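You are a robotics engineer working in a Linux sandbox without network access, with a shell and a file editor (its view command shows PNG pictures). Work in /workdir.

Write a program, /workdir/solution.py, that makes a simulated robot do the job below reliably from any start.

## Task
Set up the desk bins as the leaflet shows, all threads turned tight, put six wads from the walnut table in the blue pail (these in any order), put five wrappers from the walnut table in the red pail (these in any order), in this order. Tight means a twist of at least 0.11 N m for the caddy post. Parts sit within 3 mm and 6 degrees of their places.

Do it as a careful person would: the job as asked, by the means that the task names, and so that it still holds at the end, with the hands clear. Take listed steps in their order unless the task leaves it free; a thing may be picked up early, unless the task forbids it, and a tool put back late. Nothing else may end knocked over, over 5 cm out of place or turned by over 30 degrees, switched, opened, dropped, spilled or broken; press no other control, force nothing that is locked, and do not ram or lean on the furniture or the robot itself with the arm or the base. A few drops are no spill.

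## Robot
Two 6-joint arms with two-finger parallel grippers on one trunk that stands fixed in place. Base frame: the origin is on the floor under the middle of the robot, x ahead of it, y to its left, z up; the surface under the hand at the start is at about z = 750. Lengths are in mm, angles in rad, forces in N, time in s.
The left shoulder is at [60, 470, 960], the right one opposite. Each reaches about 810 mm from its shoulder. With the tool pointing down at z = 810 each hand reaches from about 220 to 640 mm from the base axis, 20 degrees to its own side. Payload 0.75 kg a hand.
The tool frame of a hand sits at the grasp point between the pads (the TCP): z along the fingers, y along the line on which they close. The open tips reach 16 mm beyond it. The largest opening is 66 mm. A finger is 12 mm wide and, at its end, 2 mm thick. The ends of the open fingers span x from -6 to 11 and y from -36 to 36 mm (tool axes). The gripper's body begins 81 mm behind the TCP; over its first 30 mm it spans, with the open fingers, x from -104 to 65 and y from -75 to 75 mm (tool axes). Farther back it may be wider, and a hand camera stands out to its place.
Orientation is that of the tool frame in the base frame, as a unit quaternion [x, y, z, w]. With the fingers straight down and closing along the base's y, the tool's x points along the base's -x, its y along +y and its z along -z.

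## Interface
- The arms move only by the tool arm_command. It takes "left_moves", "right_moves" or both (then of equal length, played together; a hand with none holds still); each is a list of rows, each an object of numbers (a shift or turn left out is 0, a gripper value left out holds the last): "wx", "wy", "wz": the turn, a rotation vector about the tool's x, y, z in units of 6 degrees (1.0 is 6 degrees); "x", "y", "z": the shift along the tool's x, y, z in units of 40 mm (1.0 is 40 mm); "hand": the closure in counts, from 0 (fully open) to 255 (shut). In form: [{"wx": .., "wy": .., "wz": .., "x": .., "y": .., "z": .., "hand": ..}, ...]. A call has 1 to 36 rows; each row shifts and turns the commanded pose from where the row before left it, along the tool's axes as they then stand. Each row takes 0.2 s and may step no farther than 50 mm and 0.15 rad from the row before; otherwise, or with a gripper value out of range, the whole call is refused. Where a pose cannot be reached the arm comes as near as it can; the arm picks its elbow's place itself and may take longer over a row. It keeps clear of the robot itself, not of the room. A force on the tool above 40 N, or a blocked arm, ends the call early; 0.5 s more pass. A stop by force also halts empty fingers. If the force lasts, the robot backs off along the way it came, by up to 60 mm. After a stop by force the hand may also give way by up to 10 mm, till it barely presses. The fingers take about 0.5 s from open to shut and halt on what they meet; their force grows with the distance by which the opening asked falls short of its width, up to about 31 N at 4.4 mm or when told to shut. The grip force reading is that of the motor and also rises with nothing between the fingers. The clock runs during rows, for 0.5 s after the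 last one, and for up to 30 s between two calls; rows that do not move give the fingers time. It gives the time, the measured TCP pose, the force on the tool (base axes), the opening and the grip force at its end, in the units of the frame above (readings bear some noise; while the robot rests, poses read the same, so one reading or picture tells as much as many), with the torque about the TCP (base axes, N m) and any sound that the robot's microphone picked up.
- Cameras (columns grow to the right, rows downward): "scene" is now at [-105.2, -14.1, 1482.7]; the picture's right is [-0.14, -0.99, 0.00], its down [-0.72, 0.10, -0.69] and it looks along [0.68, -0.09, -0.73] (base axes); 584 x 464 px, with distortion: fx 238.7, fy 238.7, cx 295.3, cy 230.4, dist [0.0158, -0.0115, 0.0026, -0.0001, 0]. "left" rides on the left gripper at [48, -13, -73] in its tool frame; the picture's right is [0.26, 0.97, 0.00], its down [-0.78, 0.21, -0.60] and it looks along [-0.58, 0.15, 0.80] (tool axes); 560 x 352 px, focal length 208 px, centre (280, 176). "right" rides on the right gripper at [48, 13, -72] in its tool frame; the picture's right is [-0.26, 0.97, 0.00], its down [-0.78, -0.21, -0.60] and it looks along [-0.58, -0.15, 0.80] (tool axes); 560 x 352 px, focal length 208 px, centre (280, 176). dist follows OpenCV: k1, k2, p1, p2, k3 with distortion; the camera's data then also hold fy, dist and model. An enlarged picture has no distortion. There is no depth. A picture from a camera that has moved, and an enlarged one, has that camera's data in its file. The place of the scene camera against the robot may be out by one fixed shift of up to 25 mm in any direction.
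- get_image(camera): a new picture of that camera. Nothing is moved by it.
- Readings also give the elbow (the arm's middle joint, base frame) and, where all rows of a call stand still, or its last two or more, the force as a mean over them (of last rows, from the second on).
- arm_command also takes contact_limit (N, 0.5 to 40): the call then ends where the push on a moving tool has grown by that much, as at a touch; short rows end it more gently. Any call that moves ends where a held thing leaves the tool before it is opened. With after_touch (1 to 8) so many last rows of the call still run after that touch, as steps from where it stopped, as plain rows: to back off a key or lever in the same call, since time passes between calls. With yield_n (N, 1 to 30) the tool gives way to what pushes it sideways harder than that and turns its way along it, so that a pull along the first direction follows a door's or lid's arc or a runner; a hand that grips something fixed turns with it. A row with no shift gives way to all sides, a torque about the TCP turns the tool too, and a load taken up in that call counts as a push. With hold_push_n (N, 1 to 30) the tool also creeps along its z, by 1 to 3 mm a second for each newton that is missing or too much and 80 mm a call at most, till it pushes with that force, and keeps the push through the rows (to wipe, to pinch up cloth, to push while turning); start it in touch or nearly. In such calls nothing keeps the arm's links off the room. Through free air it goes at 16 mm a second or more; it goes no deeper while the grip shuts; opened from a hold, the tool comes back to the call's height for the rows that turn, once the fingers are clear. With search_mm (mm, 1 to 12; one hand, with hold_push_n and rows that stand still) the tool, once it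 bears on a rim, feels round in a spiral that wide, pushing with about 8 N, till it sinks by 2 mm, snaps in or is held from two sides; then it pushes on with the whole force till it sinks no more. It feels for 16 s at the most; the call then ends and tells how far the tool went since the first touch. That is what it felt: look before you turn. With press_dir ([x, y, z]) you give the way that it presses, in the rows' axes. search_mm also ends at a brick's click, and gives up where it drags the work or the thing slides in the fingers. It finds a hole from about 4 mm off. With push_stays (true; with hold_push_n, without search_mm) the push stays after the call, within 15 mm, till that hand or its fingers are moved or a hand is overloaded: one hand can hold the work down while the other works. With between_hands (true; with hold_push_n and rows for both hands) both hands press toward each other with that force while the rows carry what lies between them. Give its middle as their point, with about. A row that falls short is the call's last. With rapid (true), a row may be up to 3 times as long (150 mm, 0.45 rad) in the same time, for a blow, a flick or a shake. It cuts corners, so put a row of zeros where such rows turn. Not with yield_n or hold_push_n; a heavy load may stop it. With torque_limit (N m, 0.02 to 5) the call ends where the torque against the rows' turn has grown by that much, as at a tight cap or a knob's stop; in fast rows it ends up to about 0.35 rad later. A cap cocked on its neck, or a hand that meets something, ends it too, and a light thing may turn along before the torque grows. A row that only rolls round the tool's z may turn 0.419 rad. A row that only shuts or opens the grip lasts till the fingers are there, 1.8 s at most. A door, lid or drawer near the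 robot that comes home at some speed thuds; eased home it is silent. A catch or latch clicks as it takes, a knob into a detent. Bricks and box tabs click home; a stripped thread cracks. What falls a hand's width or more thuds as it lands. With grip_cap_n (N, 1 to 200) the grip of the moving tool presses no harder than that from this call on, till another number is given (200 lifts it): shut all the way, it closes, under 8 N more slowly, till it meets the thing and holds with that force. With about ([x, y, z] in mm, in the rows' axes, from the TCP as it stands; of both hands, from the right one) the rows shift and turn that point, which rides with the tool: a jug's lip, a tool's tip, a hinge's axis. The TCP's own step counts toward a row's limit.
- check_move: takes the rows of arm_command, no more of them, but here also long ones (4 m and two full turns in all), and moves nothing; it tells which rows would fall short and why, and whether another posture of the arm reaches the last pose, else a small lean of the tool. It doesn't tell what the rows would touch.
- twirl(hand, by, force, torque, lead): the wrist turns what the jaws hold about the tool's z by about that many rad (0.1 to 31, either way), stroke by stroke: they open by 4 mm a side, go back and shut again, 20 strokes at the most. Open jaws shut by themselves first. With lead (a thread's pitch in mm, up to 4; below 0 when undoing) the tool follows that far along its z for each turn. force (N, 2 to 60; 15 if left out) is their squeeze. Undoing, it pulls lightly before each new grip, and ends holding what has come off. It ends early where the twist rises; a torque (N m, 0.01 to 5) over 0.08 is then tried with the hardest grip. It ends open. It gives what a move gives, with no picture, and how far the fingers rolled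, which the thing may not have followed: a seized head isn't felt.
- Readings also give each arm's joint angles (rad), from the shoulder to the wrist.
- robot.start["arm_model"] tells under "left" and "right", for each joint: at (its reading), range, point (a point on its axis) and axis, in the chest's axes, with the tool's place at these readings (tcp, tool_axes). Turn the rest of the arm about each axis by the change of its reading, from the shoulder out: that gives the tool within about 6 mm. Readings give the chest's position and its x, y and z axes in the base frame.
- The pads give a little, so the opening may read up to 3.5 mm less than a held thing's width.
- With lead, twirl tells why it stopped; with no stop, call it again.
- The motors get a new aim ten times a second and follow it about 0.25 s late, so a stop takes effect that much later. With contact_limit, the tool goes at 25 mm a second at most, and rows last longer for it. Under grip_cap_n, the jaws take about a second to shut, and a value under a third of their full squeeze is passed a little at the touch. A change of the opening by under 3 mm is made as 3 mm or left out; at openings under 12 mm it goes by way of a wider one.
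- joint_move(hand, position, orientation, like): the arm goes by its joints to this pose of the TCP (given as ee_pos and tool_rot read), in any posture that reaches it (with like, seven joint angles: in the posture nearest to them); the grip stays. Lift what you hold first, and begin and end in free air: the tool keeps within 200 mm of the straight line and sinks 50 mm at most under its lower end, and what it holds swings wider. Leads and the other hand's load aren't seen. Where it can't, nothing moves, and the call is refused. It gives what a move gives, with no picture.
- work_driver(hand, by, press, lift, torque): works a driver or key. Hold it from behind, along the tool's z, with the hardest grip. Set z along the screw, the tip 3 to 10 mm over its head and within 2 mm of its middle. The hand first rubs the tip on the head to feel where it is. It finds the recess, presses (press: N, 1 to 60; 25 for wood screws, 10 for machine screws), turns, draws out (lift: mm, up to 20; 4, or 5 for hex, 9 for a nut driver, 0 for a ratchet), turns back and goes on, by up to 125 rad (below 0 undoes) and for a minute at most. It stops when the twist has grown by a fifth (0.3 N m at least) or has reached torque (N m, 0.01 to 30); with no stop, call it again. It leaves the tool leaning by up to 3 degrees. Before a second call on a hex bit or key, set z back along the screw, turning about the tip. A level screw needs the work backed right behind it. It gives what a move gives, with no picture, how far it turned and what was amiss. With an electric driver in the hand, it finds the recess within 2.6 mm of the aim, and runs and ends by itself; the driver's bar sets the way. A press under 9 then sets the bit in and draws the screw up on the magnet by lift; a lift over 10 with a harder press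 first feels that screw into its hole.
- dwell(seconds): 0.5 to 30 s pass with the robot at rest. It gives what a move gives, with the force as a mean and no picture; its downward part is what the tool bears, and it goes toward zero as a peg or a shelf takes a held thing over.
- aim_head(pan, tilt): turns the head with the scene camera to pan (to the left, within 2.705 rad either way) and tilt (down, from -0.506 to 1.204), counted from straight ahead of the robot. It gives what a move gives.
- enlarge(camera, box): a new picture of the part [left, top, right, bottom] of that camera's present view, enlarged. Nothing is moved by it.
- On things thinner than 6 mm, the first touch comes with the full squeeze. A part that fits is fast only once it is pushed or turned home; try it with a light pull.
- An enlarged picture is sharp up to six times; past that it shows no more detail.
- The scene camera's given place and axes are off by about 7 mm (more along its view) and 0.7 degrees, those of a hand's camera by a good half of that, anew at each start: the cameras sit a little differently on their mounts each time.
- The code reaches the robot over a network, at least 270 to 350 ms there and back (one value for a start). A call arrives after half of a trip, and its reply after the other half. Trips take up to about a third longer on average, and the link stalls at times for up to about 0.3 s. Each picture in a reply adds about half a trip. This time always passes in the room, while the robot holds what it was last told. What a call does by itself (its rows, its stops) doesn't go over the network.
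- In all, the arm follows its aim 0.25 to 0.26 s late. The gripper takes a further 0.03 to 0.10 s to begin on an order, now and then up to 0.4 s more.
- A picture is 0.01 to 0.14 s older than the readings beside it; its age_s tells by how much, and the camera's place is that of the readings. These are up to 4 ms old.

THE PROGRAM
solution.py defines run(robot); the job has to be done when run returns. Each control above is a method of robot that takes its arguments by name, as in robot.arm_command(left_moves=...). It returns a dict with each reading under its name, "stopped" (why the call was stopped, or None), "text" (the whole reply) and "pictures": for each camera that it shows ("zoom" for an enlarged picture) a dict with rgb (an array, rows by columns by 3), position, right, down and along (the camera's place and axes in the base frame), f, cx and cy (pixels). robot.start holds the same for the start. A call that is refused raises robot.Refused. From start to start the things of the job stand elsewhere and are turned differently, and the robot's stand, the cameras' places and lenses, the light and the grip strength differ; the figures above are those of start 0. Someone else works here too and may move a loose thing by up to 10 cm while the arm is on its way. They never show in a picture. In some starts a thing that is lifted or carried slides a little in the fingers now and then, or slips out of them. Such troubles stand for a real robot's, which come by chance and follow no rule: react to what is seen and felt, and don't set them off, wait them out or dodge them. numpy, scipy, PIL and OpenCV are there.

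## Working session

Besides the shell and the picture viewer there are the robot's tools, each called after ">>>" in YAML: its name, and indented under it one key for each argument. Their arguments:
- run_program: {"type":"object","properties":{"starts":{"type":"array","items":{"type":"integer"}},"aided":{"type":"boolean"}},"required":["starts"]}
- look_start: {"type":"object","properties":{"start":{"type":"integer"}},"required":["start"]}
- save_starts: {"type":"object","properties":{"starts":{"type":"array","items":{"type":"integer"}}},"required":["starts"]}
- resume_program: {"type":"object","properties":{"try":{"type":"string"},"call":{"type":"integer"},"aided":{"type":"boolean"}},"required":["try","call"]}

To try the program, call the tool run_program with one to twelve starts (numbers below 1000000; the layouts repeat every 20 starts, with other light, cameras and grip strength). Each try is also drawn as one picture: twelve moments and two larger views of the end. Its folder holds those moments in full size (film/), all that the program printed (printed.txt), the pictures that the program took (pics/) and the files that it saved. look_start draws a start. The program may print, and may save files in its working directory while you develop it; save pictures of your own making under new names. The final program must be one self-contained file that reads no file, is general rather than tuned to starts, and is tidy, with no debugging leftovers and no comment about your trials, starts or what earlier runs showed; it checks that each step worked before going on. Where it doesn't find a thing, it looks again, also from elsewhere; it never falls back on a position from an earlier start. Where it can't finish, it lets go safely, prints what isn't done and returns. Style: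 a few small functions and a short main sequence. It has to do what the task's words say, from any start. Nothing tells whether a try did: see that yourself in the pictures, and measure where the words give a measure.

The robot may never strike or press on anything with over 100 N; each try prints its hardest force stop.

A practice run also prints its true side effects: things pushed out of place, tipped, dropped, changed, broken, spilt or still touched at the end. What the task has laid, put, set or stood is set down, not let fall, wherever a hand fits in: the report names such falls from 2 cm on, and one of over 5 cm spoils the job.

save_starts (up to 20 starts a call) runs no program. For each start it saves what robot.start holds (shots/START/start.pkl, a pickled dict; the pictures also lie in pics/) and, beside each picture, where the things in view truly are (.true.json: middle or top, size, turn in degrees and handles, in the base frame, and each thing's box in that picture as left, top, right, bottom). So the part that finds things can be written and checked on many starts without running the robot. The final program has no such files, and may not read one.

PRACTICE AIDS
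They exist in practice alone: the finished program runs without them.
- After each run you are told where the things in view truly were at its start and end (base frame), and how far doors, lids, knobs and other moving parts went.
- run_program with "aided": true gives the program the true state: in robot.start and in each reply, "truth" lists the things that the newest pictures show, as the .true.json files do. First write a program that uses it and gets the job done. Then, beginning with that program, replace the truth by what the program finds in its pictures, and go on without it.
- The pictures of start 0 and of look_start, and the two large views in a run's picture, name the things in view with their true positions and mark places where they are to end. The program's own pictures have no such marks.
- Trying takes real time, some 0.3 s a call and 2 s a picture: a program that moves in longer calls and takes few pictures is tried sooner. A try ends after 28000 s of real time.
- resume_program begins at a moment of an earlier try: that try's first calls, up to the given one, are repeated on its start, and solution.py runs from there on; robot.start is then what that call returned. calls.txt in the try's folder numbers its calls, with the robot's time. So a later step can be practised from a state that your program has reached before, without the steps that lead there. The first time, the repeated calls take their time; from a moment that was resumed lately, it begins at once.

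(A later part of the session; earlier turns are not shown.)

```bash
cd /workdir && cat src/40_arm* src/50_bench*
```

```text
# ---------------------------------------------------------------- the arms

UPPER_ARM, FOREARM, HAND = 305.9, 300.0, 199.7
JOINT_AXES = (Z, Y, Y, Z, Y, Z)
LOWEST = np.array([-2.2, -1.2, 0.36, -2.4, 0.25, -3.04])
HIGHEST = np.array([2.2, 1.39, 2.6, 2.4, 2.10, 3.04])
DOWN = spin(Y, np.pi)
STICTION = np.array([0.16, 0.7, 0.4, 0.16, 0.22, 0.18]) * DEG  # how far each joint trails its command
STIFFNESS = np.array([61, 252, 240, 47, 135, 30]) * 1000  # N mm/rad
SWAY = np.outer([-2.2, 2, -1.8, 1.6, -1.4, 1.2, -1, 0.8, -0.6, 0.4, 0], STICTION * [1, 1, -1, 1, 1, 1])
ERROR_SPREAD = np.r_[np.array([0.7, 0.7, 0.9, 2.5, 2.5, 3.5]) * DEG,  # offsets of the joints
                     12, 12, 10, 0.5 * DEG, 0.5 * DEG,  # place of the shoulder
                     0.4, 0.4, 0.8, 0.2 * DEG, 0.2 * DEG, 0.2 * DEG]  # place of the camera
FINGER = np.array([(16, -3.5, 8, 0, 2), (-20, -14, 16, 3, 18), (-47, -26, 26, 5, 28), (-80, -26, 26, 5, 28)])  # z, xs, ys
HAND_BOXES = (((-20, 35), (-75, 75), (-115, -79)), ((35, 65), (-38, 38), (-105, -72)),
              ((-104, -20), (-38, 38), (-160, -105)), ((-38, 38), (-38, 38), (-200, -115)))


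def joint_frames(angles):
    """The frames of the six joints and of the tool, seen from the shoulder."""
    frames, pose = [], np.eye(4)
    for k, (axis, length) in enumerate(zip(JOINT_AXES, (0, UPPER_ARM, FOREARM, 0, 0, HAND))):
        frames.append(pose @ spin(axis, angles[..., k]))
        pose = frames[-1] @ slide(z=length)
    return frames + [pose]


def joint_angles(tool, least_bend=0.0):
    """The angles that give the tool this pose, seen from the shoulder; a stretched arm where it is too far."""
    x, y, z = np.moveaxis(tool[..., :3, 3] - HAND * tool[..., :3, 2], -1, 0)
    bend = np.arccos(np.clip((x * x + y * y + z * z - UPPER_ARM ** 2 - FOREARM ** 2) / (2 * UPPER_ARM * FOREARM), -1, 1))
    swing, bend = np.arctan2(y, x), np.maximum(bend, least_bend)
    lift = np.arctan2(np.hypot(x, y), z) - np.arctan2(FOREARM * np.sin(bend), UPPER_ARM + FOREARM * np.cos(bend))
    wrist = spin(Y, -lift - bend) @ spin(Z, -swing) @ tool
    return np.stack([swing, lift, bend, np.arctan2(wrist[..., 1, 2], wrist[..., 0, 2]),
                     np.arccos(np.clip(wrist[..., 2, 2], -1, 1)), np.arctan2(wrist[..., 2, 1], -wrist[..., 2, 0])], -1)


def droop(angles):
    """How far the arm's weight pulls each joint from its command."""
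    outreach = np.linalg.norm(joint_frames(angles)[-1][..., :2, 3], axis=-1)
    return (np.array([0, 0.1, 0.35, 0, 0, 0]) + np.multiply.outer(outreach, [0, 0.0019, 0, 0, 0, 0])) * DEG


def leeway(angles):
    """How far the joints are from the nearest end of their ranges."""
    return np.minimum(angles - LOWEST, HIGHEST - angles).min(-1)


def paced(aims, speed):
    """Joint angles along a path through the aims, for each row of at most so many mm."""
    aims = np.vstack([np.linspace(a, b, 2 + int(abs(b - a).max() / 0.02))[:-1] for a, b in zip(aims, aims[1:])] + [aims[-1]])
    poses = joint_frames(aims)[-1]
    steps = change_between(poses[:-1], poses[1:])
    spent = np.cumsum(np.maximum(np.linalg.norm(steps[:, :3], axis=1) / speed, np.linalg.norm(steps[:, 3:], axis=1) / 0.14))
    marks = np.linspace(0, spent[-1], 2 + int(spent[-1]))[1:]
    return np.stack([np.interp(marks, np.r_[0, spent], column) for column in aims.T], 1)


def finger_points(opening, side, depths=(16, 9, 2, -6, -14, -23, -34, -47, -63, -80)):
    sections = np.stack([np.interp(np.negative(depths), -FINGER[:, 0], column) for column in FINGER.T], 1)
    points = np.vstack([block((left, (left + right) / 2, right), (inner, outer), (z,)) for z, left, right, inner, outer in sections])
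    return (points + [0, opening / 2, 0]) * [1, side, 1]


def finger_edges(view, opening, pose):
    """The outline of the fingertips in the hand's camera; pose is that of the tool, taken about the camera."""
    lines = (((13.9, 13.7, -11), (8.85, 2.8, 14.2), 12), ((6.6, 0, 16), (-2, 0, 16), 6), ((-1.8, 0.07, 14.2), (-13.9, 3.4, -20), 12))
    for (start, end, count), side in itertools.product(lines, (1, -1)):
        points = (np.linspace(start, end, count) + [0, opening / 2, 0]) * [1, side, 1] - view.pose[:3, 3]
        along = unit(np.gradient(view.project(apply(pose, points)), axis=0))
        yield 'any', points, along @ [[0, 1], [-1, 0]]


def camera_pose(picture):
    return frame(picture['position'], np.stack([picture['right'], picture['down'], picture['along']], 1))


def zoom(robot, camera, wide, pixels, margin=8):
    """An enlarged picture that holds these pixels of the camera's wide view."""
    size = np.array(wide.rgb.shape[1::-1], float)
    pixels = np.clip(pixels + 0.5, 0, size)
    extent = size * np.clip(((np.ptp(pixels, axis=0) + 2 * margin) / size).max(), 0.07, 1)
    corner = np.clip((pixels.min(0) + pixels.max(0) - extent) / 2, 0, size - extent)
    return robot.enlarge(camera=camera, box=[*map(float, corner), *map(float, corner + extent)])['pictures']['zoom']


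class Arm:
    """Moves an arm to true poses, making up for its calibrated errors and for the friction in its joints."""

    def __init__(self, robot, side):
        self.robot, self.side, self.sign = robot, side, 1 if side == 'left' else -1
        self.shoulder = slide(60, 470 * self.sign, 960)
        self.given_mount = frame((48.1, -12.7 * self.sign, -72.7), np.transpose(
            [[0.256 * self.sign, 0.9666, 0], [-0.7755, 0.2054 * self.sign, -0.597], [-0.5772, 0.1528 * self.sign, 0.8022]]))
        self.mount = self.given_mount
        self.wide = View(robot.start['pictures'][side], self.mount)
        self.error, self.sightings = np.zeros(len(ERROR_SPREAD)), []
        self.home = joint_angles(slide(220, 50 * self.sign, 120) @ DOWN)
        self.load, self.load_pose = None, None  # the part in the hand and its pose in the tool's frame
        self.snapped = False
        self.read(robot.start)
        self.aim, self.trim = self.angles - droop(self.angles), np.zeros(6)  # the command, and what it needs beyond the droop

    def read(self, reply):
        tool = frame(reply[f'{self.side}_ee_pos'], Rotation.from_quat(reply[f'{self.side}_tool_rot']).as_matrix())
        self.angles = joint_angles(inverse(self.shoulder) @ tool)
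        self.opening, self.force = reply[f'{self.side}_grip_width'], np.array(reply[f'{self.side}_contact_force'])
        self.twist = reply[f'{self.side}_wrist_torque'][Z]
        self.snapped |= 'snap' in str(reply.get('heard'))
        return reply

    def true_frames(self, angles, error=None):
        error = self.error if error is None else error
        base = nudged(self.shoulder, np.r_[error[6:11], 0])
        return [base @ pose for pose in joint_frames(angles + error[:6])]

    def angles_for(self, pose, least_bend=0.0):
        base = nudged(self.shoulder, np.r_[self.error[6:11], 0])
        return joint_angles(inverse(base) @ pose, least_bend) - self.error[:6]

    def bearing(self, pose):
        return np.arctan2(pose[..., 1, 3] - self.shoulder[1, 3], pose[..., 0, 3] - self.shoulder[0, 3])

    @property
    def pose(self):
        return self.true_frames(self.angles)[-1]

    def command(self, rows, **options):
        reply = self.read(self.robot.arm_command(**{f'{self.side}_moves': rows}, **options))
        if reply['stopped'] or 'out of reach' in reply['text']:
            self.aim = self.angles - droop(self.angles) + self.trim
        if self.load and 'left the tool' in str(reply['stopped']):
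            name, self.load = self.load.name, None
            self.back_out(min(self.opening + 16, 66))
            raise Trouble(f'the {name} has slipped out of the fingers')
        return reply

    def send(self, aims, **options):
        """Runs the command through these joint angles, one to a row; gives why it was stopped, or None."""
        poses = joint_frames(np.vstack([self.aim, aims]))[-1]
        steps = change_between(np.eye(4), inverse(poses[:-1]) @ poses[1:]) / np.repeat([40, 6 * DEG], 3)
        rows = [dict(zip(('x', 'y', 'z', 'wx', 'wy', 'wz'), map(float, step))) for step in steps]
        for first in range(0, len(rows), 36):
            reply = self.command(rows[first:first + 36], **options)
            if reply['stopped'] or 'out of reach' in reply['text']:
                return reply['stopped'] or 'out of reach'
        self.aim = aims[-1]
        return None

    def give(self, force):
        """How far the joints give under this force on the tool."""
        *joints, tool = self.true_frames(self.angles)
        levers = [np.cross(joint[:3, axis], tool[:3, 3] - joint[:3, 3]) for joint, axis in zip(joints, JOINT_AXES)]
        return np.array(levers) @ force / STIFFNESS

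    def weigh(self):
        """Takes the trim of the two joints that bear the arm from the force reading."""
        self.trim[1:3] = (self.aim + self.give(self.force) + droop(self.angles) - self.angles)[1:3]

    def follow(self, path, speed=40, push=0.0, **options):
        """Moves through a list of joint angles at so many mm a row; the command leads each joint by its friction."""
        path = np.vstack([self.angles, path])
        lead = self.trim - droop(path[1:]) + STICTION * np.tanh(np.diff(path, axis=0) / (0.1 * DEG)) - self.give([0, 0, push])
        aims = np.vstack([self.aim, np.stack([path[:-1] + lead, path[1:] + lead], 1).reshape(-1, 6)])
        return self.send(paced(aims, speed), **options)

    def line(self, start, end):
        """The joint angles along the straight line between two poses, or as near to it as the arm reaches."""
        change = change_between(start, end)
        count = 2 + int(max(np.linalg.norm(change[:3]) / 20, np.linalg.norm(change[3:]) / 0.15))
        return self.angles_for(np.array([nudged(start, change * share) for share in np.linspace(0, 1, count)]), LOWEST[2] - 0.06)

    def go(self, pose, speed=15, **options):
        return self.follow(self.line(self.pose, pose)[1:], speed, **options)

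    def settle(self, pose, tolerance=0.9, tries=3):
        """Corrects the command until the tool has come to this pose; a fading sway frees the joints from their friction."""
        goal = self.angles_for(pose, LOWEST[2] - 0.06)
        for _ in range(tries):
            off = change_between(self.pose, pose)
            if max(*abs(off[:3] / [1, 1, 2]), 100 * np.linalg.norm(off[3:])) < tolerance or self.send(goal - droop(goal) + self.trim + SWAY):
                break
            self.trim = self.trim + 0.7 * (goal - self.angles)

    def roll(self, angle, step, **options):
        """Turns the last joint alone to this angle, by so much a row."""
        aims = np.linspace(self.aim, np.r_[self.aim[:5], angle], 2 + int(abs(angle - self.aim[5]) / step))
        return self.send(np.vstack([aims[1:], aims[-1]]), **options)

    def relax(self):
        """Takes the command back to where the tool is, so that it presses on nothing; the last joint keeps its aim."""
        self.weigh()
        self.send(paced(np.array([self.aim, np.r_[(self.angles - droop(self.angles) + self.trim)[:5], self.aim[5]]]), 20))

    def grip(self, opening, **options):
        """Opens the fingers that far; 0 shuts them on what lies between."""
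        if opening == 0 or abs(opening - self.opening) > 2:
            self.command([{'hand': float(np.interp(opening, (0, 19, 35, 50, 66), (255, 180, 120, 60, 0)))}], **options)
        return self.opening

    def back_out(self, opening):
        self.grip(opening)
        self.go(self.pose @ slide(z=-45))

    def rest_at(self, angles):
        """Ends a move with a joint move, after which the commanded pose is known again."""
        tool = self.shoulder @ joint_frames(angles)[-1]
        with contextlib.suppress(self.robot.Refused):
            self.read(self.robot.joint_move(hand=self.side, position=tool[:3, 3].tolist(),
                                            orientation=Rotation.from_matrix(tool[:3, :3]).as_quat().tolist()))
            self.aim, self.trim = angles, np.zeros(6)

    def hide(self, view, whole_arm=False):
        """Marks where the fingers, or all of the arm, stand in a view."""
        for side in (1, -1):
            fingers = finger_points(self.opening - 1.6, side, (16, -20, -48)) * [1.1, 1.04, 1.03]
            view.cover(apply(self.pose, fingers), view.hidden)
        if whole_arm:
            frames = self.true_frames(self.angles)
            for pose, box in [(frames[-1], box) for box in HAND_BOXES] + [(frames[2], ((-42, 42), (-42, 42), (0, FOREARM + 40)))]:
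                view.cover(apply(pose, block(*box)), view.hidden)
        return view

    def look(self, points):
        """An enlarged view of these points from the hand's camera."""
        picture = zoom(self.robot, self.side, self.wide, self.wide.project(apply(inverse(self.pose), points)))
        self.angles = joint_angles(inverse(self.shoulder) @ camera_pose(picture) @ inverse(self.given_mount))
        return self.hide(View(picture, self.pose @ nudged(self.mount, self.error[11:])))

    def find_fingers(self):
        """Finds where the camera sits on the hand, from its pictures of the fingertips."""
        sights = []
        for opening in (36, 50, 66):
            self.grip(opening)
            picture = zoom(self.robot, self.side, self.wide, self.wide.project(block((-15, 20), (-46, 46), (-5, 16))))
            sights.append((View(picture, self.given_mount), self.opening))
        self.mount = fit_mount(sights, self.given_mount)

    def calibrate(self):
        """Fits the arm's errors to all sightings: joint angles, a landmark's pose in the camera and its true pose."""
        angles, seen, true = map(np.array, zip(*self.sightings))

        def misses(scaled):
            error = scaled * ERROR_SPREAD
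            off = change_between(true, self.true_frames(angles, error)[-1] @ nudged(self.mount, error[11:]) @ seen)
            return np.r_[(off / [0.6, 0.6, 0.8, 0.3 * DEG, 0.3 * DEG, 0.15 * DEG]).ravel(), scaled]

        self.error = least_squares(misses, self.error / ERROR_SPREAD, loss='soft_l1', f_scale=1.5).x * ERROR_SPREAD


def fit_mount(sights, mount):
    guess = slide(*mount[:3, 3])
    shifts = block(*[np.arange(-11, 11.1)] * 3)
    scores = 0
    for view, opening in sights:
        for _, points, normals in finger_edges(view, opening, guess):
            pixels = view.project(apply(guess, points[::2]) + shifts[:, None])
            step = sample(view.rgb, pixels + 4 * normals[::2]) - sample(view.rgb, pixels - 4 * normals[::2])
            scores = scores + np.minimum(np.linalg.norm(step, axis=2), 25).sum(1)
    found, share = fit(sights, slide(*shifts[scores.argmax()]) @ guess, np.repeat([3, 0.15 * DEG], 3), (1.5, 1, 0.6), finger_edges)
    return guess @ inverse(found) @ mount


# ---------------------------------------------------------------- what is where on the table

LOOSE = (BLUE_PAIL, RED_PAIL, YELLOW_RING, GREEN_RING, KNOB, RED_SIGN, BLUE_SIGN, POST)
TABLE_X, TABLE_Y = (205, 880), (-760, 760)


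class Bench:
    """The robot, and the poses of all things as they were last seen."""

    def __init__(self, robot):
        self.robot = robot
        self.left, self.right = self.arms = Arm(robot, 'left'), Arm(robot, 'right')
        self.poses, self.mounted = {}, set()
        self.wide = self.map = None
        self.decoys = []  # places where the table only looks like litter to the scene camera
        self.failures, self.chance = 0, np.random.default_rng(0)
        self.leaflet = np.array([[TABLE_X[1], -100], [TABLE_X[1], 100], [TABLE_X[1] + 50, 0]])

    def vary(self, spread, count):
        """Random numbers that grow with the failures of the present step, so that no try repeats the last."""
        return self.chance.normal(0, spread * min(self.failures, 3), count)

    def aim_head(self):
        self.robot.aim_head(pan=0, tilt=0.85)
        picture = self.robot.get_image(camera='scene')['pictures']['scene']
        self.wide = View(picture, camera_pose(picture))

    def scene_view(self, picture):
        view = View(picture, self.wide.pose)
        for arm in self.arms:
            arm.hide(view, whole_arm=True)
        return view

    def look(self, points, margin=4):
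        """An enlarged view of these points from the scene camera."""
        return self.scene_view(zoom(self.robot, 'scene', self.wide, self.wide.project(points), margin))

    def overview(self):
        pixels = self.wide.project(block(TABLE_X, TABLE_Y, (TABLE, TABLE + 20)))
        (left, top), (right, bottom) = np.clip([pixels.min(0), pixels.max(0)], 0, self.wide.rgb.shape[1::-1])
        cuts = np.linspace(left, right, 4)
        tiles = [zoom(self.robot, 'scene', self.wide, np.array([[a, top - 6], [b, bottom]]), 3) for a, b in zip(cuts, cuts[1:])]
        return self.scene_view(stitch(tiles))

    def place_caddy(self, pose):
        self.poses[CADDY] = on_table(*pose[:2, 3], yaw_of(pose))
        self.poses.update({part: self.poses[CADDY] @ SEATS[part] for part in self.mounted})

    def shape(self, part):
        """The part as it shows now."""
        if part is CADDY:
            return assembly(self.mounted)
        if RING_OF.get(part) in self.mounted:
            part_to_ring = inverse(SEATS[part]) @ SEATS[RING_OF[part]]
            pieces = part.pieces + [piece.moved(part_to_ring) for piece in RING_OF[part].pieces]
            return replace(part, pieces=pieces, sunk=hidden_foot(part))
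        return replace(part, sunk=hidden_foot(part)) if part in self.mounted else part

    def find_caddy(self, view, spread=ON_TABLE):
        """The caddy's pose: near where it was, or else where its blue and its red side show."""
        shape = self.shape(CADDY)
        sides = (blobs(view, view.mask(part.colour), TABLE + (75 if part in self.mounted else PLATE), 900) for part in (BLUE_PAIL, RED_PAIL))
        guesses = [on_table(*(blue + red)[:2] / 2, np.arctan2(*(red - blue)[1::-1])) @ slide(y=-WELL_Y)
                   for blue, red in itertools.product(*sides) if abs(np.linalg.norm((red - blue)[:2]) - 2 * WELL_X) < 25]
        best, best_share = None, 0.4
        for guess in (self.poses.get(CADDY), search(view, shape, guesses, 20)[1]):
            if guess is not None and best_share < 0.6:
                pose, share = fit([(self.look(apply(guess, shape.corners)), shape)], guess, spread, (10, 7, 4, 2) * 2 + (1.2, 1.2))
                if share > best_share:
                    best, best_share = pose, share
        if best is None:
            raise Trouble('the caddy is not to be seen')
        return best

    def find(self, part, view):
        """Seeks a loose part on the whole table; the colour of parts that were found before is passed over."""
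        lift = RACK_FLOOR if part.sunk else 0
        seeds = blobs(view, view.mask(part.colour), TABLE + lift + (part.height + part.sunk) / 2, 250)
        if part is POST and BLUE_SIGN in self.poses:
            seeds = np.vstack([seeds, apply(self.poses[BLUE_SIGN], [0, 35, 0])])
        seeds = [seed for seed in seeds if TABLE_X[0] < seed[0] < TABLE_X[1] and TABLE_Y[0] < seed[1] < TABLE_Y[1]]
        found = [search(view, part, [on_table(*seed[:2], yaw, lift) for yaw in part.yaws], part.radius + 20) for seed in seeds]
        for _, guess in sorted((match for match in found if match[0] > 0.25), key=lambda match: -match[0]):
            pose, share = fit([(view, part)], guess, ON_TABLE)
            if 0.3 < share < 0.55:
                pose, share = fit([(self.look(apply(pose, part.corners), 8), part)], pose, ON_TABLE)
            if share > 0.45:
                return pose
        return None

    def survey(self):
        """Looks at the whole table and finds the loose parts and the litter anew, but for what an arm hides."""
        view = self.overview()
        caddy = self.find_caddy(view)
        self.poses = {part: pose for part, pose in self.poses.items() if part not in (self.left.load, self.right.load)
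                      and (part in (CADDY, RACK) or (view.silhouette(part, pose) & view.hidden).any())}
        self.place_caddy(caddy)
        for part in (*self.poses, *(part for part in LOOSE if part not in (*self.mounted, self.left.load, self.right.load))):
            pose = self.poses[part] if part in self.poses else self.find(part, view)
            if pose is not None:
                self.poses[part] = pose
                if part is not RACK:
                    area = cv2.dilate(view.silhouette(part, pose, above=part.sunk), disc(5))
                    for colour in {piece.colour for piece in part.pieces}:
                        view.mask(colour)[area > 0] = 0
        for part, offset in ((BLUE_SIGN, 0), (RED_SIGN, 35)):
            if part in self.poses and part not in self.mounted:
                self.poses[RACK] = self.poses[part] @ slide(0, offset, -RACK_FLOOR)
        if BLUE_SIGN not in self.poses and RED_SIGN in self.poses and RED_SIGN not in self.mounted:
            self.poses[BLUE_SIGN] = self.poses[RACK] @ slide(z=RACK_FLOOR)  # hidden behind the red one
        self.map = TableMap(view, TABLE_X, TABLE_Y, self.poses, whole_table=True)
        self.leaflet = cv2.convexHull(np.vstack([self.leaflet, self.map.leaflet()]).astype(np.float32))[:, 0]
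        self.note_litter(self.map, self.decoys)

    def note_litter(self, table_map, passed_over=()):
        known = [*passed_over, *(self.poses[piece] for piece in self.litter('wad', 'wrapper'))]
        for name, pose in table_map.litter():
            on_the_table = depth_in(self.leaflet, pose[None, :2, 3])[0] < -8 and TABLE_X[0] < pose[0, 3] < TABLE_X[1] - 60
            if on_the_table and all(distance(pose, other) > 38 for other in known):
                self.poses[scrap(name)] = pose

    def kit(self):
        return {part: pose for part, pose in self.poses.items() if part in (CADDY, RACK, *LOOSE)}

    def room(self, changes=()):
        """The room as it is, or with some things elsewhere or, for None, gone."""
        changes = dict(changes)
        if CADDY in changes:
            changes.update({part: None if changes[CADDY] is None else changes[CADDY] @ SEATS[part] for part in self.mounted})
        return Room({part: pose for part, pose in {**self.poses, **changes}.items() if pose is not None}, self.leaflet)

    def arm_for(self, part):
        return self.left if part in (KNOB, BLUE_PAIL, YELLOW_RING) or part.name == 'wad' else self.right

    def litter(self, *names):
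        return [part for part in self.poses if part.name in names]
```

```bash
cd /workdir && cat src/60_routes* src/70_handling*
```

```text
# ---------------------------------------------------------------- keeping clear

PLATFORM_X, PLATFORM_TOP = 210.0, 835.0


def box_points(*spans):
    points = block(*(np.linspace(a, b, 2 + int((b - a) / 25)) for a, b in spans))
    return points[((points == points.min(0)) | (points == points.max(0))).any(1)]


HAND_POINTS = np.vstack([box_points(*box) for box in HAND_BOXES])


class Room:
    """The table, the robot's platform, the leaflet and the things on the table."""

    def __init__(self, poses, leaflet):
        tubes = [(*apply(pose, [x, y, 0])[:2], middle, half, pose[2, 3] + bottom, pose[2, 3] + top)
                 for part, pose in poses.items() for x, y, middle, half, bottom, top in part.tubes]
        for a, b in zip(leaflet, np.roll(leaflet, 1, 0)):
            tubes += [(x + 12, y, 0, 15, TABLE, TABLE + 330) for x, y in np.linspace(a, b, 2 + int(np.linalg.norm(b - a) / 18))[1:]]
        self.tubes = np.array(tubes, np.float32)

    def gaps(self, points, enough=40, table=TABLE):
        """The distance of each point from the nearest thing, as far as it is below enough."""
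        x, y, z = np.moveaxis(points.astype(np.float32), -1, 0)
        platform = np.maximum(0.9 * (x - PLATFORM_X) + 0.4 * (z - TABLE), z - PLATFORM_TOP)
        gaps = np.minimum(np.minimum(z - table, platform), enough)
        least, most = points.min((0, 1), initial=1e4), points.max((0, 1), initial=-1e4)
        for middle_x, middle_y, middle, half, bottom, top in self.tubes:
            span = middle + half + enough
            if not (least[0] - span < middle_x < most[0] + span and least[1] - span < middle_y < most[1] + span):
                continue
            near = (abs(x - middle_x) < span) & (abs(y - middle_y) < span) & (z < top + enough)
            beside = abs(np.hypot(x[near] - middle_x, y[near] - middle_y) - middle) - half
            above = np.maximum(z[near] - top, bottom - z[near])
            gap = np.hypot(np.maximum(beside, 0), np.maximum(above, 0)) + np.minimum(np.maximum(beside, above), 0)
            gaps[near] = np.minimum(gaps[near], gap)
        return gaps

    def clearance(self, arm, angles, opening, load=None, enough=40):
        """For each row of joint angles, how near the hand, the forearm and the load's points come to anything."""
        frames = arm.true_frames(np.reshape(angles, (-1, 6)))
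        tip = np.vstack([finger_points(opening, 1), finger_points(opening, -1), np.empty((0, 3)) if load is None else load])
        forearm = apply(frames[2], block((0,), (0,), np.linspace(120, FOREARM, 5)))
        return np.min([self.gaps(apply(frames[-1], tip), enough, TABLE - 10).min(1),
                       self.gaps(apply(frames[-1], HAND_POINTS), enough + 4).min(1) - 4,
                       self.gaps(forearm, enough + 50).min(1) - 50], 0)


def load_points(arm):
    if arm.load is None:
        return None
    corners = arm.load.corners
    return apply(arm.load_pose, corners[::1 + len(corners) // 80])


def way_out(arm, pose, height, outreach):
    """Joint angles that lead from a pose straight up to this height, and then in to this distance from the shoulder."""
    top, outward = slide(z=max(height - pose[2, 3], 0)) @ pose, (pose - arm.shoulder)[:2, 3]
    inner = slide(*outward * min(outreach / np.linalg.norm(outward) - 1, 0)) @ top
    return np.vstack([arm.line(pose, top), arm.line(top, inner)])


def route(room, arm, goal, margin):
    """The lowest way up, over and down to the goal's joint angles that keeps clear, else the clearest."""
    start, end = arm.pose, arm.true_frames(goal)[-1]
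    if np.linalg.norm((start - end)[:3, 3]) < 25 and abs(goal - arm.angles).max() < 0.25:
        return [goal]
    at_ends = room.clearance(arm, [arm.angles, goal], arm.opening, load_points(arm), margin)
    options = []
    for height, outreach in itertools.product(min(start[2, 3], end[2, 3]) + np.arange(0, 360, 20), (np.inf, 560)):
        up, down = way_out(arm, start, height, outreach), way_out(arm, end, height, outreach)[::-1]
        over = np.linspace(up[-1], down[0], 2 + int(abs(down[0] - up[-1]).max() / 0.05))
        path = np.vstack([up, over, down])
        needed = np.repeat([0.7 * at_ends[0] - 1, margin - 1, 0.7 * at_ends[1] - 1], [len(up), len(over), len(down)])
        gaps = room.clearance(arm, path, arm.opening, load_points(arm), margin)
        if leeway(path).min() > -0.15 and abs(path[:, 5]).max() < HIGHEST[5]:
            if (gaps >= needed).all():
                return path
            options.append(((gaps - np.minimum(needed, 8)).min(), path))
    spare, path = max(options, key=lambda option: option[0], default=(-99, None))
    if spare < -4:
        raise Trouble(f'the {arm.side} arm has no clear way')
    return path


def travel(bench, arm, goal, margin=22):
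    """Takes the hand, and what it holds, to these joint angles."""
    if abs(goal - arm.angles).max() > 0.02:
        stopped = arm.follow(route(bench.room(), arm, goal, margin), 30 if arm.load else 42)
        if stopped:
            raise Trouble(f'the {arm.side} arm was stopped: {stopped}')


def park(bench, but=None):
    """Takes the empty hands out of the scene camera's sight."""
    for arm in bench.arms:
        if arm is not but and not arm.load and abs(arm.home - arm.angles).max() > 0.05:
            travel(bench, arm, arm.home)
            arm.rest_at(arm.home)


def look_round(bench):
    park(bench)
    bench.survey()


# ---------------------------------------------------------------- calibrating the arms

def views_onto(bench, arm, place, most_slant, ranges, margin):
    """Joint angles, drawn at random, that show this place to the hand's camera."""
    bearing, slant, roll, away = bench.chance.uniform(
        (-np.pi, 0, -np.pi, ranges[0]), (np.pi, most_slant, np.pi, ranges[1]), (2500, 4)).T
    tools = (place @ spin(Z, bearing) @ spin(Y, slant) @ slide(z=away) @ DOWN @ spin(Z, roll)
             @ spin(Y, 20 * DEG) @ slide(*-arm.mount[:3, 3]))
    angles = arm.angles_for(tools)
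    good = (leeway(angles) > 0.1) & (abs(angles[:, 3]) < 1.3) & (tools[:, 2, 2] < -0.5) & (tools[:, 1, 3] * arm.sign > -200)
    angles = angles[good][:300]
    return angles[bench.room().clearance(arm, angles, 66, enough=margin + 1) > margin]


def viewpoints(bench, arm, count, margin):
    """Joint angles that show the caddy to the hand's camera, as unlike each other and the earlier ones as may be."""
    angles = views_onto(bench, arm, bench.poses[CADDY], 58 * DEG, (190, 380), margin)
    chosen = [sighting[0] for sighting in arm.sightings] or [arm.home]
    for _ in range(min(count, len(angles))):
        unlike = np.linalg.norm((angles[:, None] - chosen) * [1.5, 1.5, 1.5, 1.2, 1.2, 0.5], axis=2).min(1)
        chosen.append(angles[unlike.argmax()])
    return sorted(chosen[max(len(arm.sightings), 1):], key=lambda angles: angles[5])


def sight_caddy(bench, arm):
    """Finds the caddy in the hand's camera, and refits the arm's errors so that it lies where the scene camera saw it."""
    caddy, rough = bench.poses[CADDY], len(arm.sightings) < 3
    view = arm.look(apply(caddy, block((-150, 150), (-74, 74), (0, 30)) * (1.35 if rough else 1.05)))
    guess = search(view, CADDY, [caddy @ spin(Z, turn * DEG) for turn in (-6, 0, 6)], 70)[1] if rough else caddy
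    pose, share = fit([(view, CADDY)], guess, FREE, (14, 8, 4, 2, 1.2, 1.2) if rough else (6, 4, 2, 1.2, 1.2))
    if share > 0.6 and distance(pose, caddy) < (25 if arm.sightings else 50):
        arm.sightings.append((arm.angles, inverse(view.pose) @ pose, caddy))
        arm.calibrate()


def calibrate(bench, arm, sightings, margin):
    """Shows the caddy to the hand's camera till the arm has so many sightings of it."""
    for _ in range(5):
        if len(arm.sightings) >= sightings:
            return
        caddy, before = bench.poses[CADDY], (list(arm.sightings), arm.error)
        for angles in viewpoints(bench, arm, sightings + 1 - len(arm.sightings), margin):
            travel(bench, arm, angles, margin - 10)
            sight_caddy(bench, arm)
        look_round(bench)
        if distance(bench.poses[CADDY], caddy) > 3:  # someone has moved it meanwhile
            arm.sightings, arm.error = before
    raise Trouble(f"the {arm.side} hand's camera does not find the caddy")


def get_ready(bench):
    for arm in bench.arms:
        start = arm.pose
        arm.follow(np.vstack([arm.line(start, slide(z=max(1040 - start[2, 3], 0)) @ start), arm.home]))
        arm.rest_at(arm.home)
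    bench.aim_head()
    seen = bench.find_caddy(bench.overview(), FREE)
    bench.place_caddy(seen)
    bench.wide.pose = bench.poses[CADDY] @ inverse(seen) @ bench.wide.pose
    bench.survey()
    for arm in bench.arms:
        arm.find_fingers()


def calibrate_arms(bench, sightings, margin):
    """Calibrates both arms; what they then share of an offset is the scene camera's, and is taken out of all that is known."""
    for arm in bench.arms:
        calibrate(bench, arm, sightings, margin)
    offset = (bench.left.error[6:8] + bench.right.error[6:8]) / 2
    back = slide(*-offset)
    bench.wide.pose, bench.leaflet = back @ bench.wide.pose, bench.leaflet - offset
    bench.poses = {part: back @ pose for part, pose in bench.poses.items()}
    for arm in bench.arms:
        arm.error[6:8] -= offset
        arm.sightings = [(angles, seen, back @ true) for angles, seen, true in arm.sightings]


# ---------------------------------------------------------------- taking and setting down

STAND_OFF, HEADROOM = 65.0, 40.0  # room for the hand to draw back where it takes a thing, and where it puts it
IN_HAND = np.array([4, 4, 4, 0.006, 0.006, 0.006])
SWIVELS = np.array([0, -12, 12, -25, 25]) * DEG
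LEANS, UPRIGHT = np.arange(-60, 61, 10) * DEG, np.zeros(1)
ALL_ROUND, ACROSS = np.arange(0, 360, 15) * DEG, np.arange(-30, 31, 10) * DEG
MID_PAD = slide(x=-2.3)  # a curved wall turns in the fingers unless it meets the pads in their middle


@dataclass(eq=False)
class Grips:
    """Poses of the tool in a part's frame, the opening to come with, the widths that mean a hold, and each pose's cost."""
    poses: np.ndarray
    opening: float
    widths: tuple
    costs: np.ndarray = 0.0
    sweep: bool = False
    margin: float = 3.0

    def __post_init__(self):
        self.costs = self.costs + 1.5 * np.arccos(np.clip(-self.poses[:, 2, 2], -1, 1)) ** 2

    def upright(self):
        return Grips(self.poses[self.poses[:, 2, 2] < -0.99], self.opening, self.widths)


def from_above(places, leans=LEANS):
    """Tool poses at these places that close along their y, either way round, and lean about it."""
    return (np.reshape(places, (-1, 1, 1, 4, 4)) @ DOWN @ spin(Z, np.array([[0], [np.pi]])) @ spin(Y, leans)).reshape(-1, 4, 4)


def all_round(radius, z, slope=0.0):
    return spin(Z, ALL_ROUND) @ slide(0, radius, z) @ spin(X, -slope)


def resting(poses, opening, height):
    """The tool poses, raised till the lower fingertip is at this height."""
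    tips = apply(poses, block((-3.5, 8), (-opening / 2 - 2, opening / 2 + 2), (16,)))
    return slide(z=height - tips[..., 2].min(1)) @ poses


def litter_grips(turns, leans):
    turn, offset = block(turns, (-5, 0, 5)).T
    poses = resting(from_above(slide(offset) @ spin(Z, turn), leans), 66, 2.5)
    return Grips(poses, 66, (12, 58), np.repeat(0.8 * turn ** 2 + abs(offset) / 30, 2 * len(leans)), sweep=True)


def sign_grips(side):
    """By an upper corner, with the hand leaning far out to that side and its camera low."""
    poses = slide(25 * side, 0, 41) @ spin(Z, np.pi * (side > 0)) @ DOWN @ spin(Y, np.array([-52, -56, -60]) * DEG)
    return Grips(poses, 13, (1.5, 7), np.array([1, 0, 0]), margin=0)


GRIPS = {'pail': Grips(from_above(all_round(56.2, 113, 4.4 * DEG), LEANS[1:-1]) @ MID_PAD, 30, (0.3, 9)),
         'ring': Grips(resting(from_above(all_round(57.6, 0)) @ MID_PAD, 0, 2), 34, (5, 16)),
         'knob': Grips(from_above(all_round(0, 24)[:12], LEANS[1:-1]), 62, (33, 43)),
         'post': Grips(from_above(all_round(0, 92)[:12], LEANS[2:-2]), 46, (17, 25)),
         'sign': sign_grips(1),
         'wad': litter_grips(np.arange(-90, 76, 15) * DEG, LEANS),
         'wrapper': litter_grips(ACROSS, UPRIGHT)}
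ASLANT = litter_grips(ACROSS, LEANS)  # a last resort, as leaning fingers have a poor hold of a wrapper


def grips_of(part):
    return BY_ONE_WALL if part is CADDY else GRIPS[part.name.split()[-1]]


def merits(bench, arm, part, place, grips, wanted, room=HEADROOM):
    """How well each wanted grip serves with the part at this place; minus infinity where it does not."""
    merit = np.full(len(grips.poses), -np.inf)
    rows = np.flatnonzero(wanted)
    angles = arm.angles_for(place @ grips.poses[rows, None] @ slide(z=[0, -25, -room]))
    free = leeway(angles).min(1) * (np.ptp(angles, axis=1).max(1) < 1)
    rows, angles, free = rows[free > 0.02], angles[free > 0.02], free[free > 0.02]
    gaps = bench.room({part: place}).clearance(arm, angles, grips.opening, enough=12).reshape(-1, 3).min(1)
    merit[rows] = np.where(gaps > grips.margin, gaps / 12 + 2 * np.minimum(free, 0.3), -np.inf)
    return merit


def choose(bench, part, grips, arms, places=None, start=None):
    """The best arm, grip and place for taking the part from where it is, or from start, to one of the places; or None."""
    options = []
    for arm in arms:
        merit = merits(bench, arm, part, bench.poses[part] if start is None else start, grips, np.ones(len(grips.poses)), STAND_OFF)
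        merit += bench.vary(0.15, len(merit)) - grips.costs
        best = np.isfinite(merit) & (merit >= np.sort(merit)[-min(len(merit), 400 // len([0] if places is None else places) + 20)])
        for place in [None] if places is None else places:
            total = merit if place is None else merit + merits(bench, arm, part, place, grips, best)
            options.append((total.max(), arm, grips.poses[total.argmax()], place))
    merit, *choice = max(options, key=lambda option: option[0])
    return choice if np.isfinite(merit) else None


def choose_along(bench, part, grips, track):
    """The best arm and grip for leading the part along a track of poses; or None."""
    options = []
    for arm in bench.arms:
        jumps = abs(np.diff(arm.angles_for(track[:, None] @ grips.poses), axis=0)).max((0, 2))
        merit = np.where(jumps < 0.6, bench.vary(0.15, len(jumps)) - grips.costs, -np.inf)
        for place in track:
            merit += 2 * merits(bench, arm, part, place, grips, np.isfinite(merit), STAND_OFF) / len(track)
        options.append((merit.max(), arm, grips.poses[merit.argmax()]))
    merit, *choice = max(options, key=lambda option: option[0])
    return choice if np.isfinite(merit) else None


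def examine(bench, arm, part):
    """Measures a part with the hand's camera; tells whether it was where it had been thought to be."""
    guess = bench.poses[part]
    if part.name in ('wad', 'wrapper'):
        view = arm.look(apply(guess, circle(70, 10)))
        found = TableMap(view, guess[0, 3] + np.array([-75, 75]), guess[1, 3] + np.array([-75, 75]), bench.kit()).litter()
        pose = min((pose for name, pose in found if name == part.name), key=lambda pose: distance(pose, guess), default=None)
        if pose is None:
            bench.decoys.append(guess)
        else:
            pose = on_table(*pose[:2, 3], yaw_of(guess) + (part.name == 'wrapper') * wrap(2 * (yaw_of(pose) - yaw_of(guess))) / 2)
    else:
        view, shape = arm.look(apply(guess, part.corners * [1.2, 1.2, 1])), bench.shape(part)
        if part in SIGNS:  # the hand's camera sees it edge on, and tells only how far ahead it is
            pose = match(bench.look(apply(guess, circle(60, 20))), shape, guess)
            pose = pose if pose is None else fit([(view, shape)], pose, AHEAD, (6, 3, 1.5))[0]
        else:
            pose = match(view, in_any_colour(shape) if bench.failures % 4 == 3 and part is not CADDY else shape, guess)
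    if pose is None:
        if part is not CADDY:
            del bench.poses[part]
        raise Trouble(f'the {part.name} is no longer where it was')
    bench.poses[part] = pose
    return distance(pose, guess) < 15 and abs(wrap(yaw_of(pose) - yaw_of(guess))) < 20 * DEG


def sweep_up(arm):
    """Shuts the fingers gently with their tips on the table, to catch a thing that is widest at its foot."""
    step = arm.angles_for(slide(z=-2) @ arm.pose) - arm.angles
    for _ in range(10):
        if arm.force[Z] < 5.5:
            arm.send([arm.aim + step])
    arm.grip(0, grip_cap_n=12)
    arm.relax()


def approach(bench, arm, part, grip):
    """Brings the open hand before the part and looks at it; gives False if it has moved and must be thought over."""
    park(bench, but=arm)
    arm.grip(66)
    travel(bench, arm, arm.angles_for(bench.poses[part] @ grip @ slide(z=-STAND_OFF)))
    return examine(bench, arm, part)


def close_in(bench, arm, part, grips, grip):
    """Brings the fingers round the part and shuts them; gives False if it has moved."""
    if not approach(bench, arm, part, grip):
        return False
    tool = bench.poses[part] @ grip
    arm.grip(grips.opening)
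    arm.go(tool @ slide(z=-28))
    arm.settle(tool @ slide(z=-28), 3.5 if grips.sweep else 1.5)
    arm.go(tool, 8, contact_limit=10)
    if np.linalg.norm(change_between(arm.pose, tool)[:3]) > (13 if grips.sweep else 7):
        arm.go(tool @ slide(z=-STAND_OFF))
        raise Trouble(f'the fingers met something on their way to the {part.name}')
    if grips.sweep:
        sweep_up(arm)
    arm.load, arm.load_pose = part, inverse(arm.pose) @ bench.poses.pop(part)
    arm.grip(0, grip_cap_n=20 if grips.sweep else 200)
    if not grips.widths[0] < arm.opening < grips.widths[1]:
        release(bench, arm, grips.opening)
        raise Trouble(f'the fingers missed the {part.name}')
    return True


def take(bench, arm, part, grips, grip):
    if not close_in(bench, arm, part, grips, grip):
        return False
    start = arm.pose
    stopped = arm.go(slide(z=15) @ start, 6)
    if stopped or arm.opening < grips.widths[0]:
        if stopped:
            arm.go(start, 6, contact_limit=8)
        release(bench, arm, grips.opening)
        raise Trouble(f'the {part.name} did not come up')
    if part.sunk:
        arm.go(slide(z=part.sunk + 15) @ start, 10)
    return True


def between(start, end, count=12):
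    return np.array([nudged(start, share * change_between(start, end)) for share in np.linspace(0, 1, count)])


def lead_to(bench, part, grips, goal):
    """Slides the part to the goal without lifting it; gives False if no grip serves all the way."""
    choice = choose_along(bench, part, grips, between(bench.poses[part], goal))
    if choice and close_in(bench, choice[0], part, grips, choice[1]):
        arm = choice[0]
        arm.follow(arm.angles_for(between(arm.pose @ arm.load_pose, goal) @ inverse(arm.load_pose)), 12)
        release(bench, arm, grips.opening)
        bench.poses[part] = goal
    return bool(choice)


def release(bench, arm, opening):
    """Lets go of the load where it is and backs out."""
    arm.relax()
    bench.poses[arm.load], arm.load = arm.pose @ arm.load_pose, None
    arm.back_out(opening)


def strain(arm, pose):
    """How unlikely it is that the load has come to this pose: it swivels between the pads more readily than it slides or tips."""
    moved = change_between(np.eye(4), inverse(arm.pose) @ pose @ inverse(arm.load_pose))
    return 0.05 + np.linalg.norm(moved[:3]) / 120 + 0.7 * np.hypot(moved[3], moved[5]) + 0.15 * abs(moved[4])


def locate_load(bench, arm, sunk=0.0):
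    """Measures how the part lies in the hand, with the hand's camera and the scene camera together."""
    part, guess = replace(arm.load, sunk=sunk), arm.pose @ arm.load_pose
    corners = apply(guess, part.corners * 1.2)
    if arm.load in (KNOB, POST):  # their gloss takes on other colours
        part = in_any_colour(part)
    sights = [(arm.look(corners), part)]
    if arm.load is not KNOB:  # which the hand hides from the scene camera
        sights.append((bench.look(corners), part))
    pose, share = fit(sights, guess, IN_HAND, (4, 3, 2, 1.2))
    for swivel in SWIVELS if share < (0.5 if arm.load is POST else 0.8) else ():
        other, better = fit(sights, arm.pose @ spin(Y, swivel) @ arm.load_pose, FREE, (12, 8, 4, 2, 1.2))
        if better - strain(arm, other) > share:
            pose, share = other, better - strain(arm, other)
    if share < 0.35:
        raise Trouble(f'the {part.name} is not seen in the hand')
    arm.load_pose = inverse(arm.pose) @ pose


def holding(arm, place, above=0.0):
    """The tool's pose that has the load so far above a place."""
    return slide(z=above) @ place @ inverse(arm.load_pose)


def set_down(bench, arm, place):
    opening = grips_of(arm.load).opening
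    travel(bench, arm, arm.angles_for(holding(arm, place, 22)))
    if arm.load in LOOSE:
        locate_load(bench, arm)
        arm.go(holding(arm, place, 12))
    arm.go(holding(arm, place, -1.5 if arm.load in LOOSE else 7), 8, contact_limit=8)
    release(bench, arm, opening)


def free_spots(bench, part, near, keep_out=None):
    """Bare places on the table for the part, the nearest to a point first."""
    spots = bench.map.bare_spots(min(part.radius + 12, 70))
    points = np.insert(spots, 2, TABLE + 10, axis=1)[:, None]
    spots = spots[bench.room({part: None}).gaps(points, 120, 0)[:, 0] > part.radius + 22]
    spots = spots[(spots[:, 0] > PLATFORM_X + part.radius + 25) & (spots[:, 0] < 700)]
    if keep_out is not None:
        spots = spots[depth_in(keep_out, spots) < -part.radius]
    return spots[np.argsort(np.linalg.norm(spots - near, axis=1))]


def shift_to(bench, part, spots, suits):
    """Moves the part to the first of the spots where it can be put so that it suits; gives False if there is none."""
    start, grips, refused = bench.poses[part], grips_of(part), []
    arms = [arm for arm in bench.arms if choose(bench, part, grips, [arm])]
    for spot in spots if arms else ():
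        if len(refused) < 25 and all(np.linalg.norm(spot - other) > 35 for other in refused):
            places = [place for place in on_table(*spot, yaw_of(start) + ALL_ROUND[::3]) if suits(place)]
            choice = choose(bench, part, grips, arms, places) if places else None
            if choice:
                arm, grip, place = choice
                if take(bench, arm, part, grips, grip):
                    set_down(bench, arm, place)
                return True
            refused.append(spot)
    return False


def stays_clear(room, track, points):
    """Tells whether these points, led along a track of poses, keep off all things or come no nearer to them."""
    gaps = room.gaps(apply(track, points), table=0).min(1)
    return gaps.min() > min(gaps[0] - 2, 8)


def in_easy_reach(arm, spots, farthest=540):
    away = np.linalg.norm(spots - arm.shoulder[:2, 3], axis=1)
    return (away > 270) & (away < farthest)


def pick_for(bench, part, grips, arm, places=None):
    """Takes the part with a grip that serves for one of the places, setting it down on the way if need be."""
    for _ in range(5):
        if arm.load is part:
            return
        if part not in bench.poses:
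            raise Trouble(f'the {part.name} is not to be seen')
        choice = choose(bench, part, grips, [arm], places)
        if choice:
            take(bench, arm, part, grips, choice[1])
            continue
        for farthest in () if part.sunk else (540, 600, 660, 700):
            spots = free_spots(bench, part, bench.poses[part][:2, 3])
            if shift_to(bench, part, spots[in_easy_reach(arm, spots, farthest)], lambda place: choose(bench, part, grips, [arm], places, place)):
                break
        else:
            raise Trouble(f'there is no way to take the {part.name}')
    raise Trouble(f'the {part.name} could not be taken')


def best_place(bench, arm, places):
    """The place that is best to reach with the load as it is held."""
    grip = Grips(inverse(arm.load_pose)[None], grips_of(arm.load).opening, ())
    return max(places, key=lambda place: max(merits(bench, arm, arm.load, place, grip, [True])[0], -9)
               - 0.2 * abs(arm.angles_for(holding(arm, place)) - arm.angles).max())


def put_aside(bench, arm):
    """Sets the load down on a free spot."""
    travel(bench, arm, arm.home)
    bench.survey()
    spots = free_spots(bench, arm.load, arm.pose[:2, 3])
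    spots = spots[in_easy_reach(arm, spots, 620)]
    places = [place for spot in spots[::1 + len(spots) // 8] for place in on_table(*spot, ALL_ROUND[::3])]
    if not places:
        raise Trouble(f'there is no room for the {arm.load.name}')
    set_down(bench, arm, best_place(bench, arm, places))


def hand_over(bench, giver, taker, grips, meeting, place):
    """The taker takes the giver's load in the air, with a grip that serves for the place."""
    part = giver.load
    travel(bench, giver, giver.angles_for(holding(giver, meeting)))
    locate_load(bench, giver)
    giver.settle(holding(giver, meeting), 1.5)
    bench.poses[part] = giver.pose @ giver.load_pose
    choice = choose(bench, part, grips, [taker], place[None])
    if not (choice and close_in(bench, taker, part, grips, choice[1])):
        raise Trouble(f'the {part.name} cannot be handed over')
    release(bench, giver, grips.opening)
    del bench.poses[part]
```

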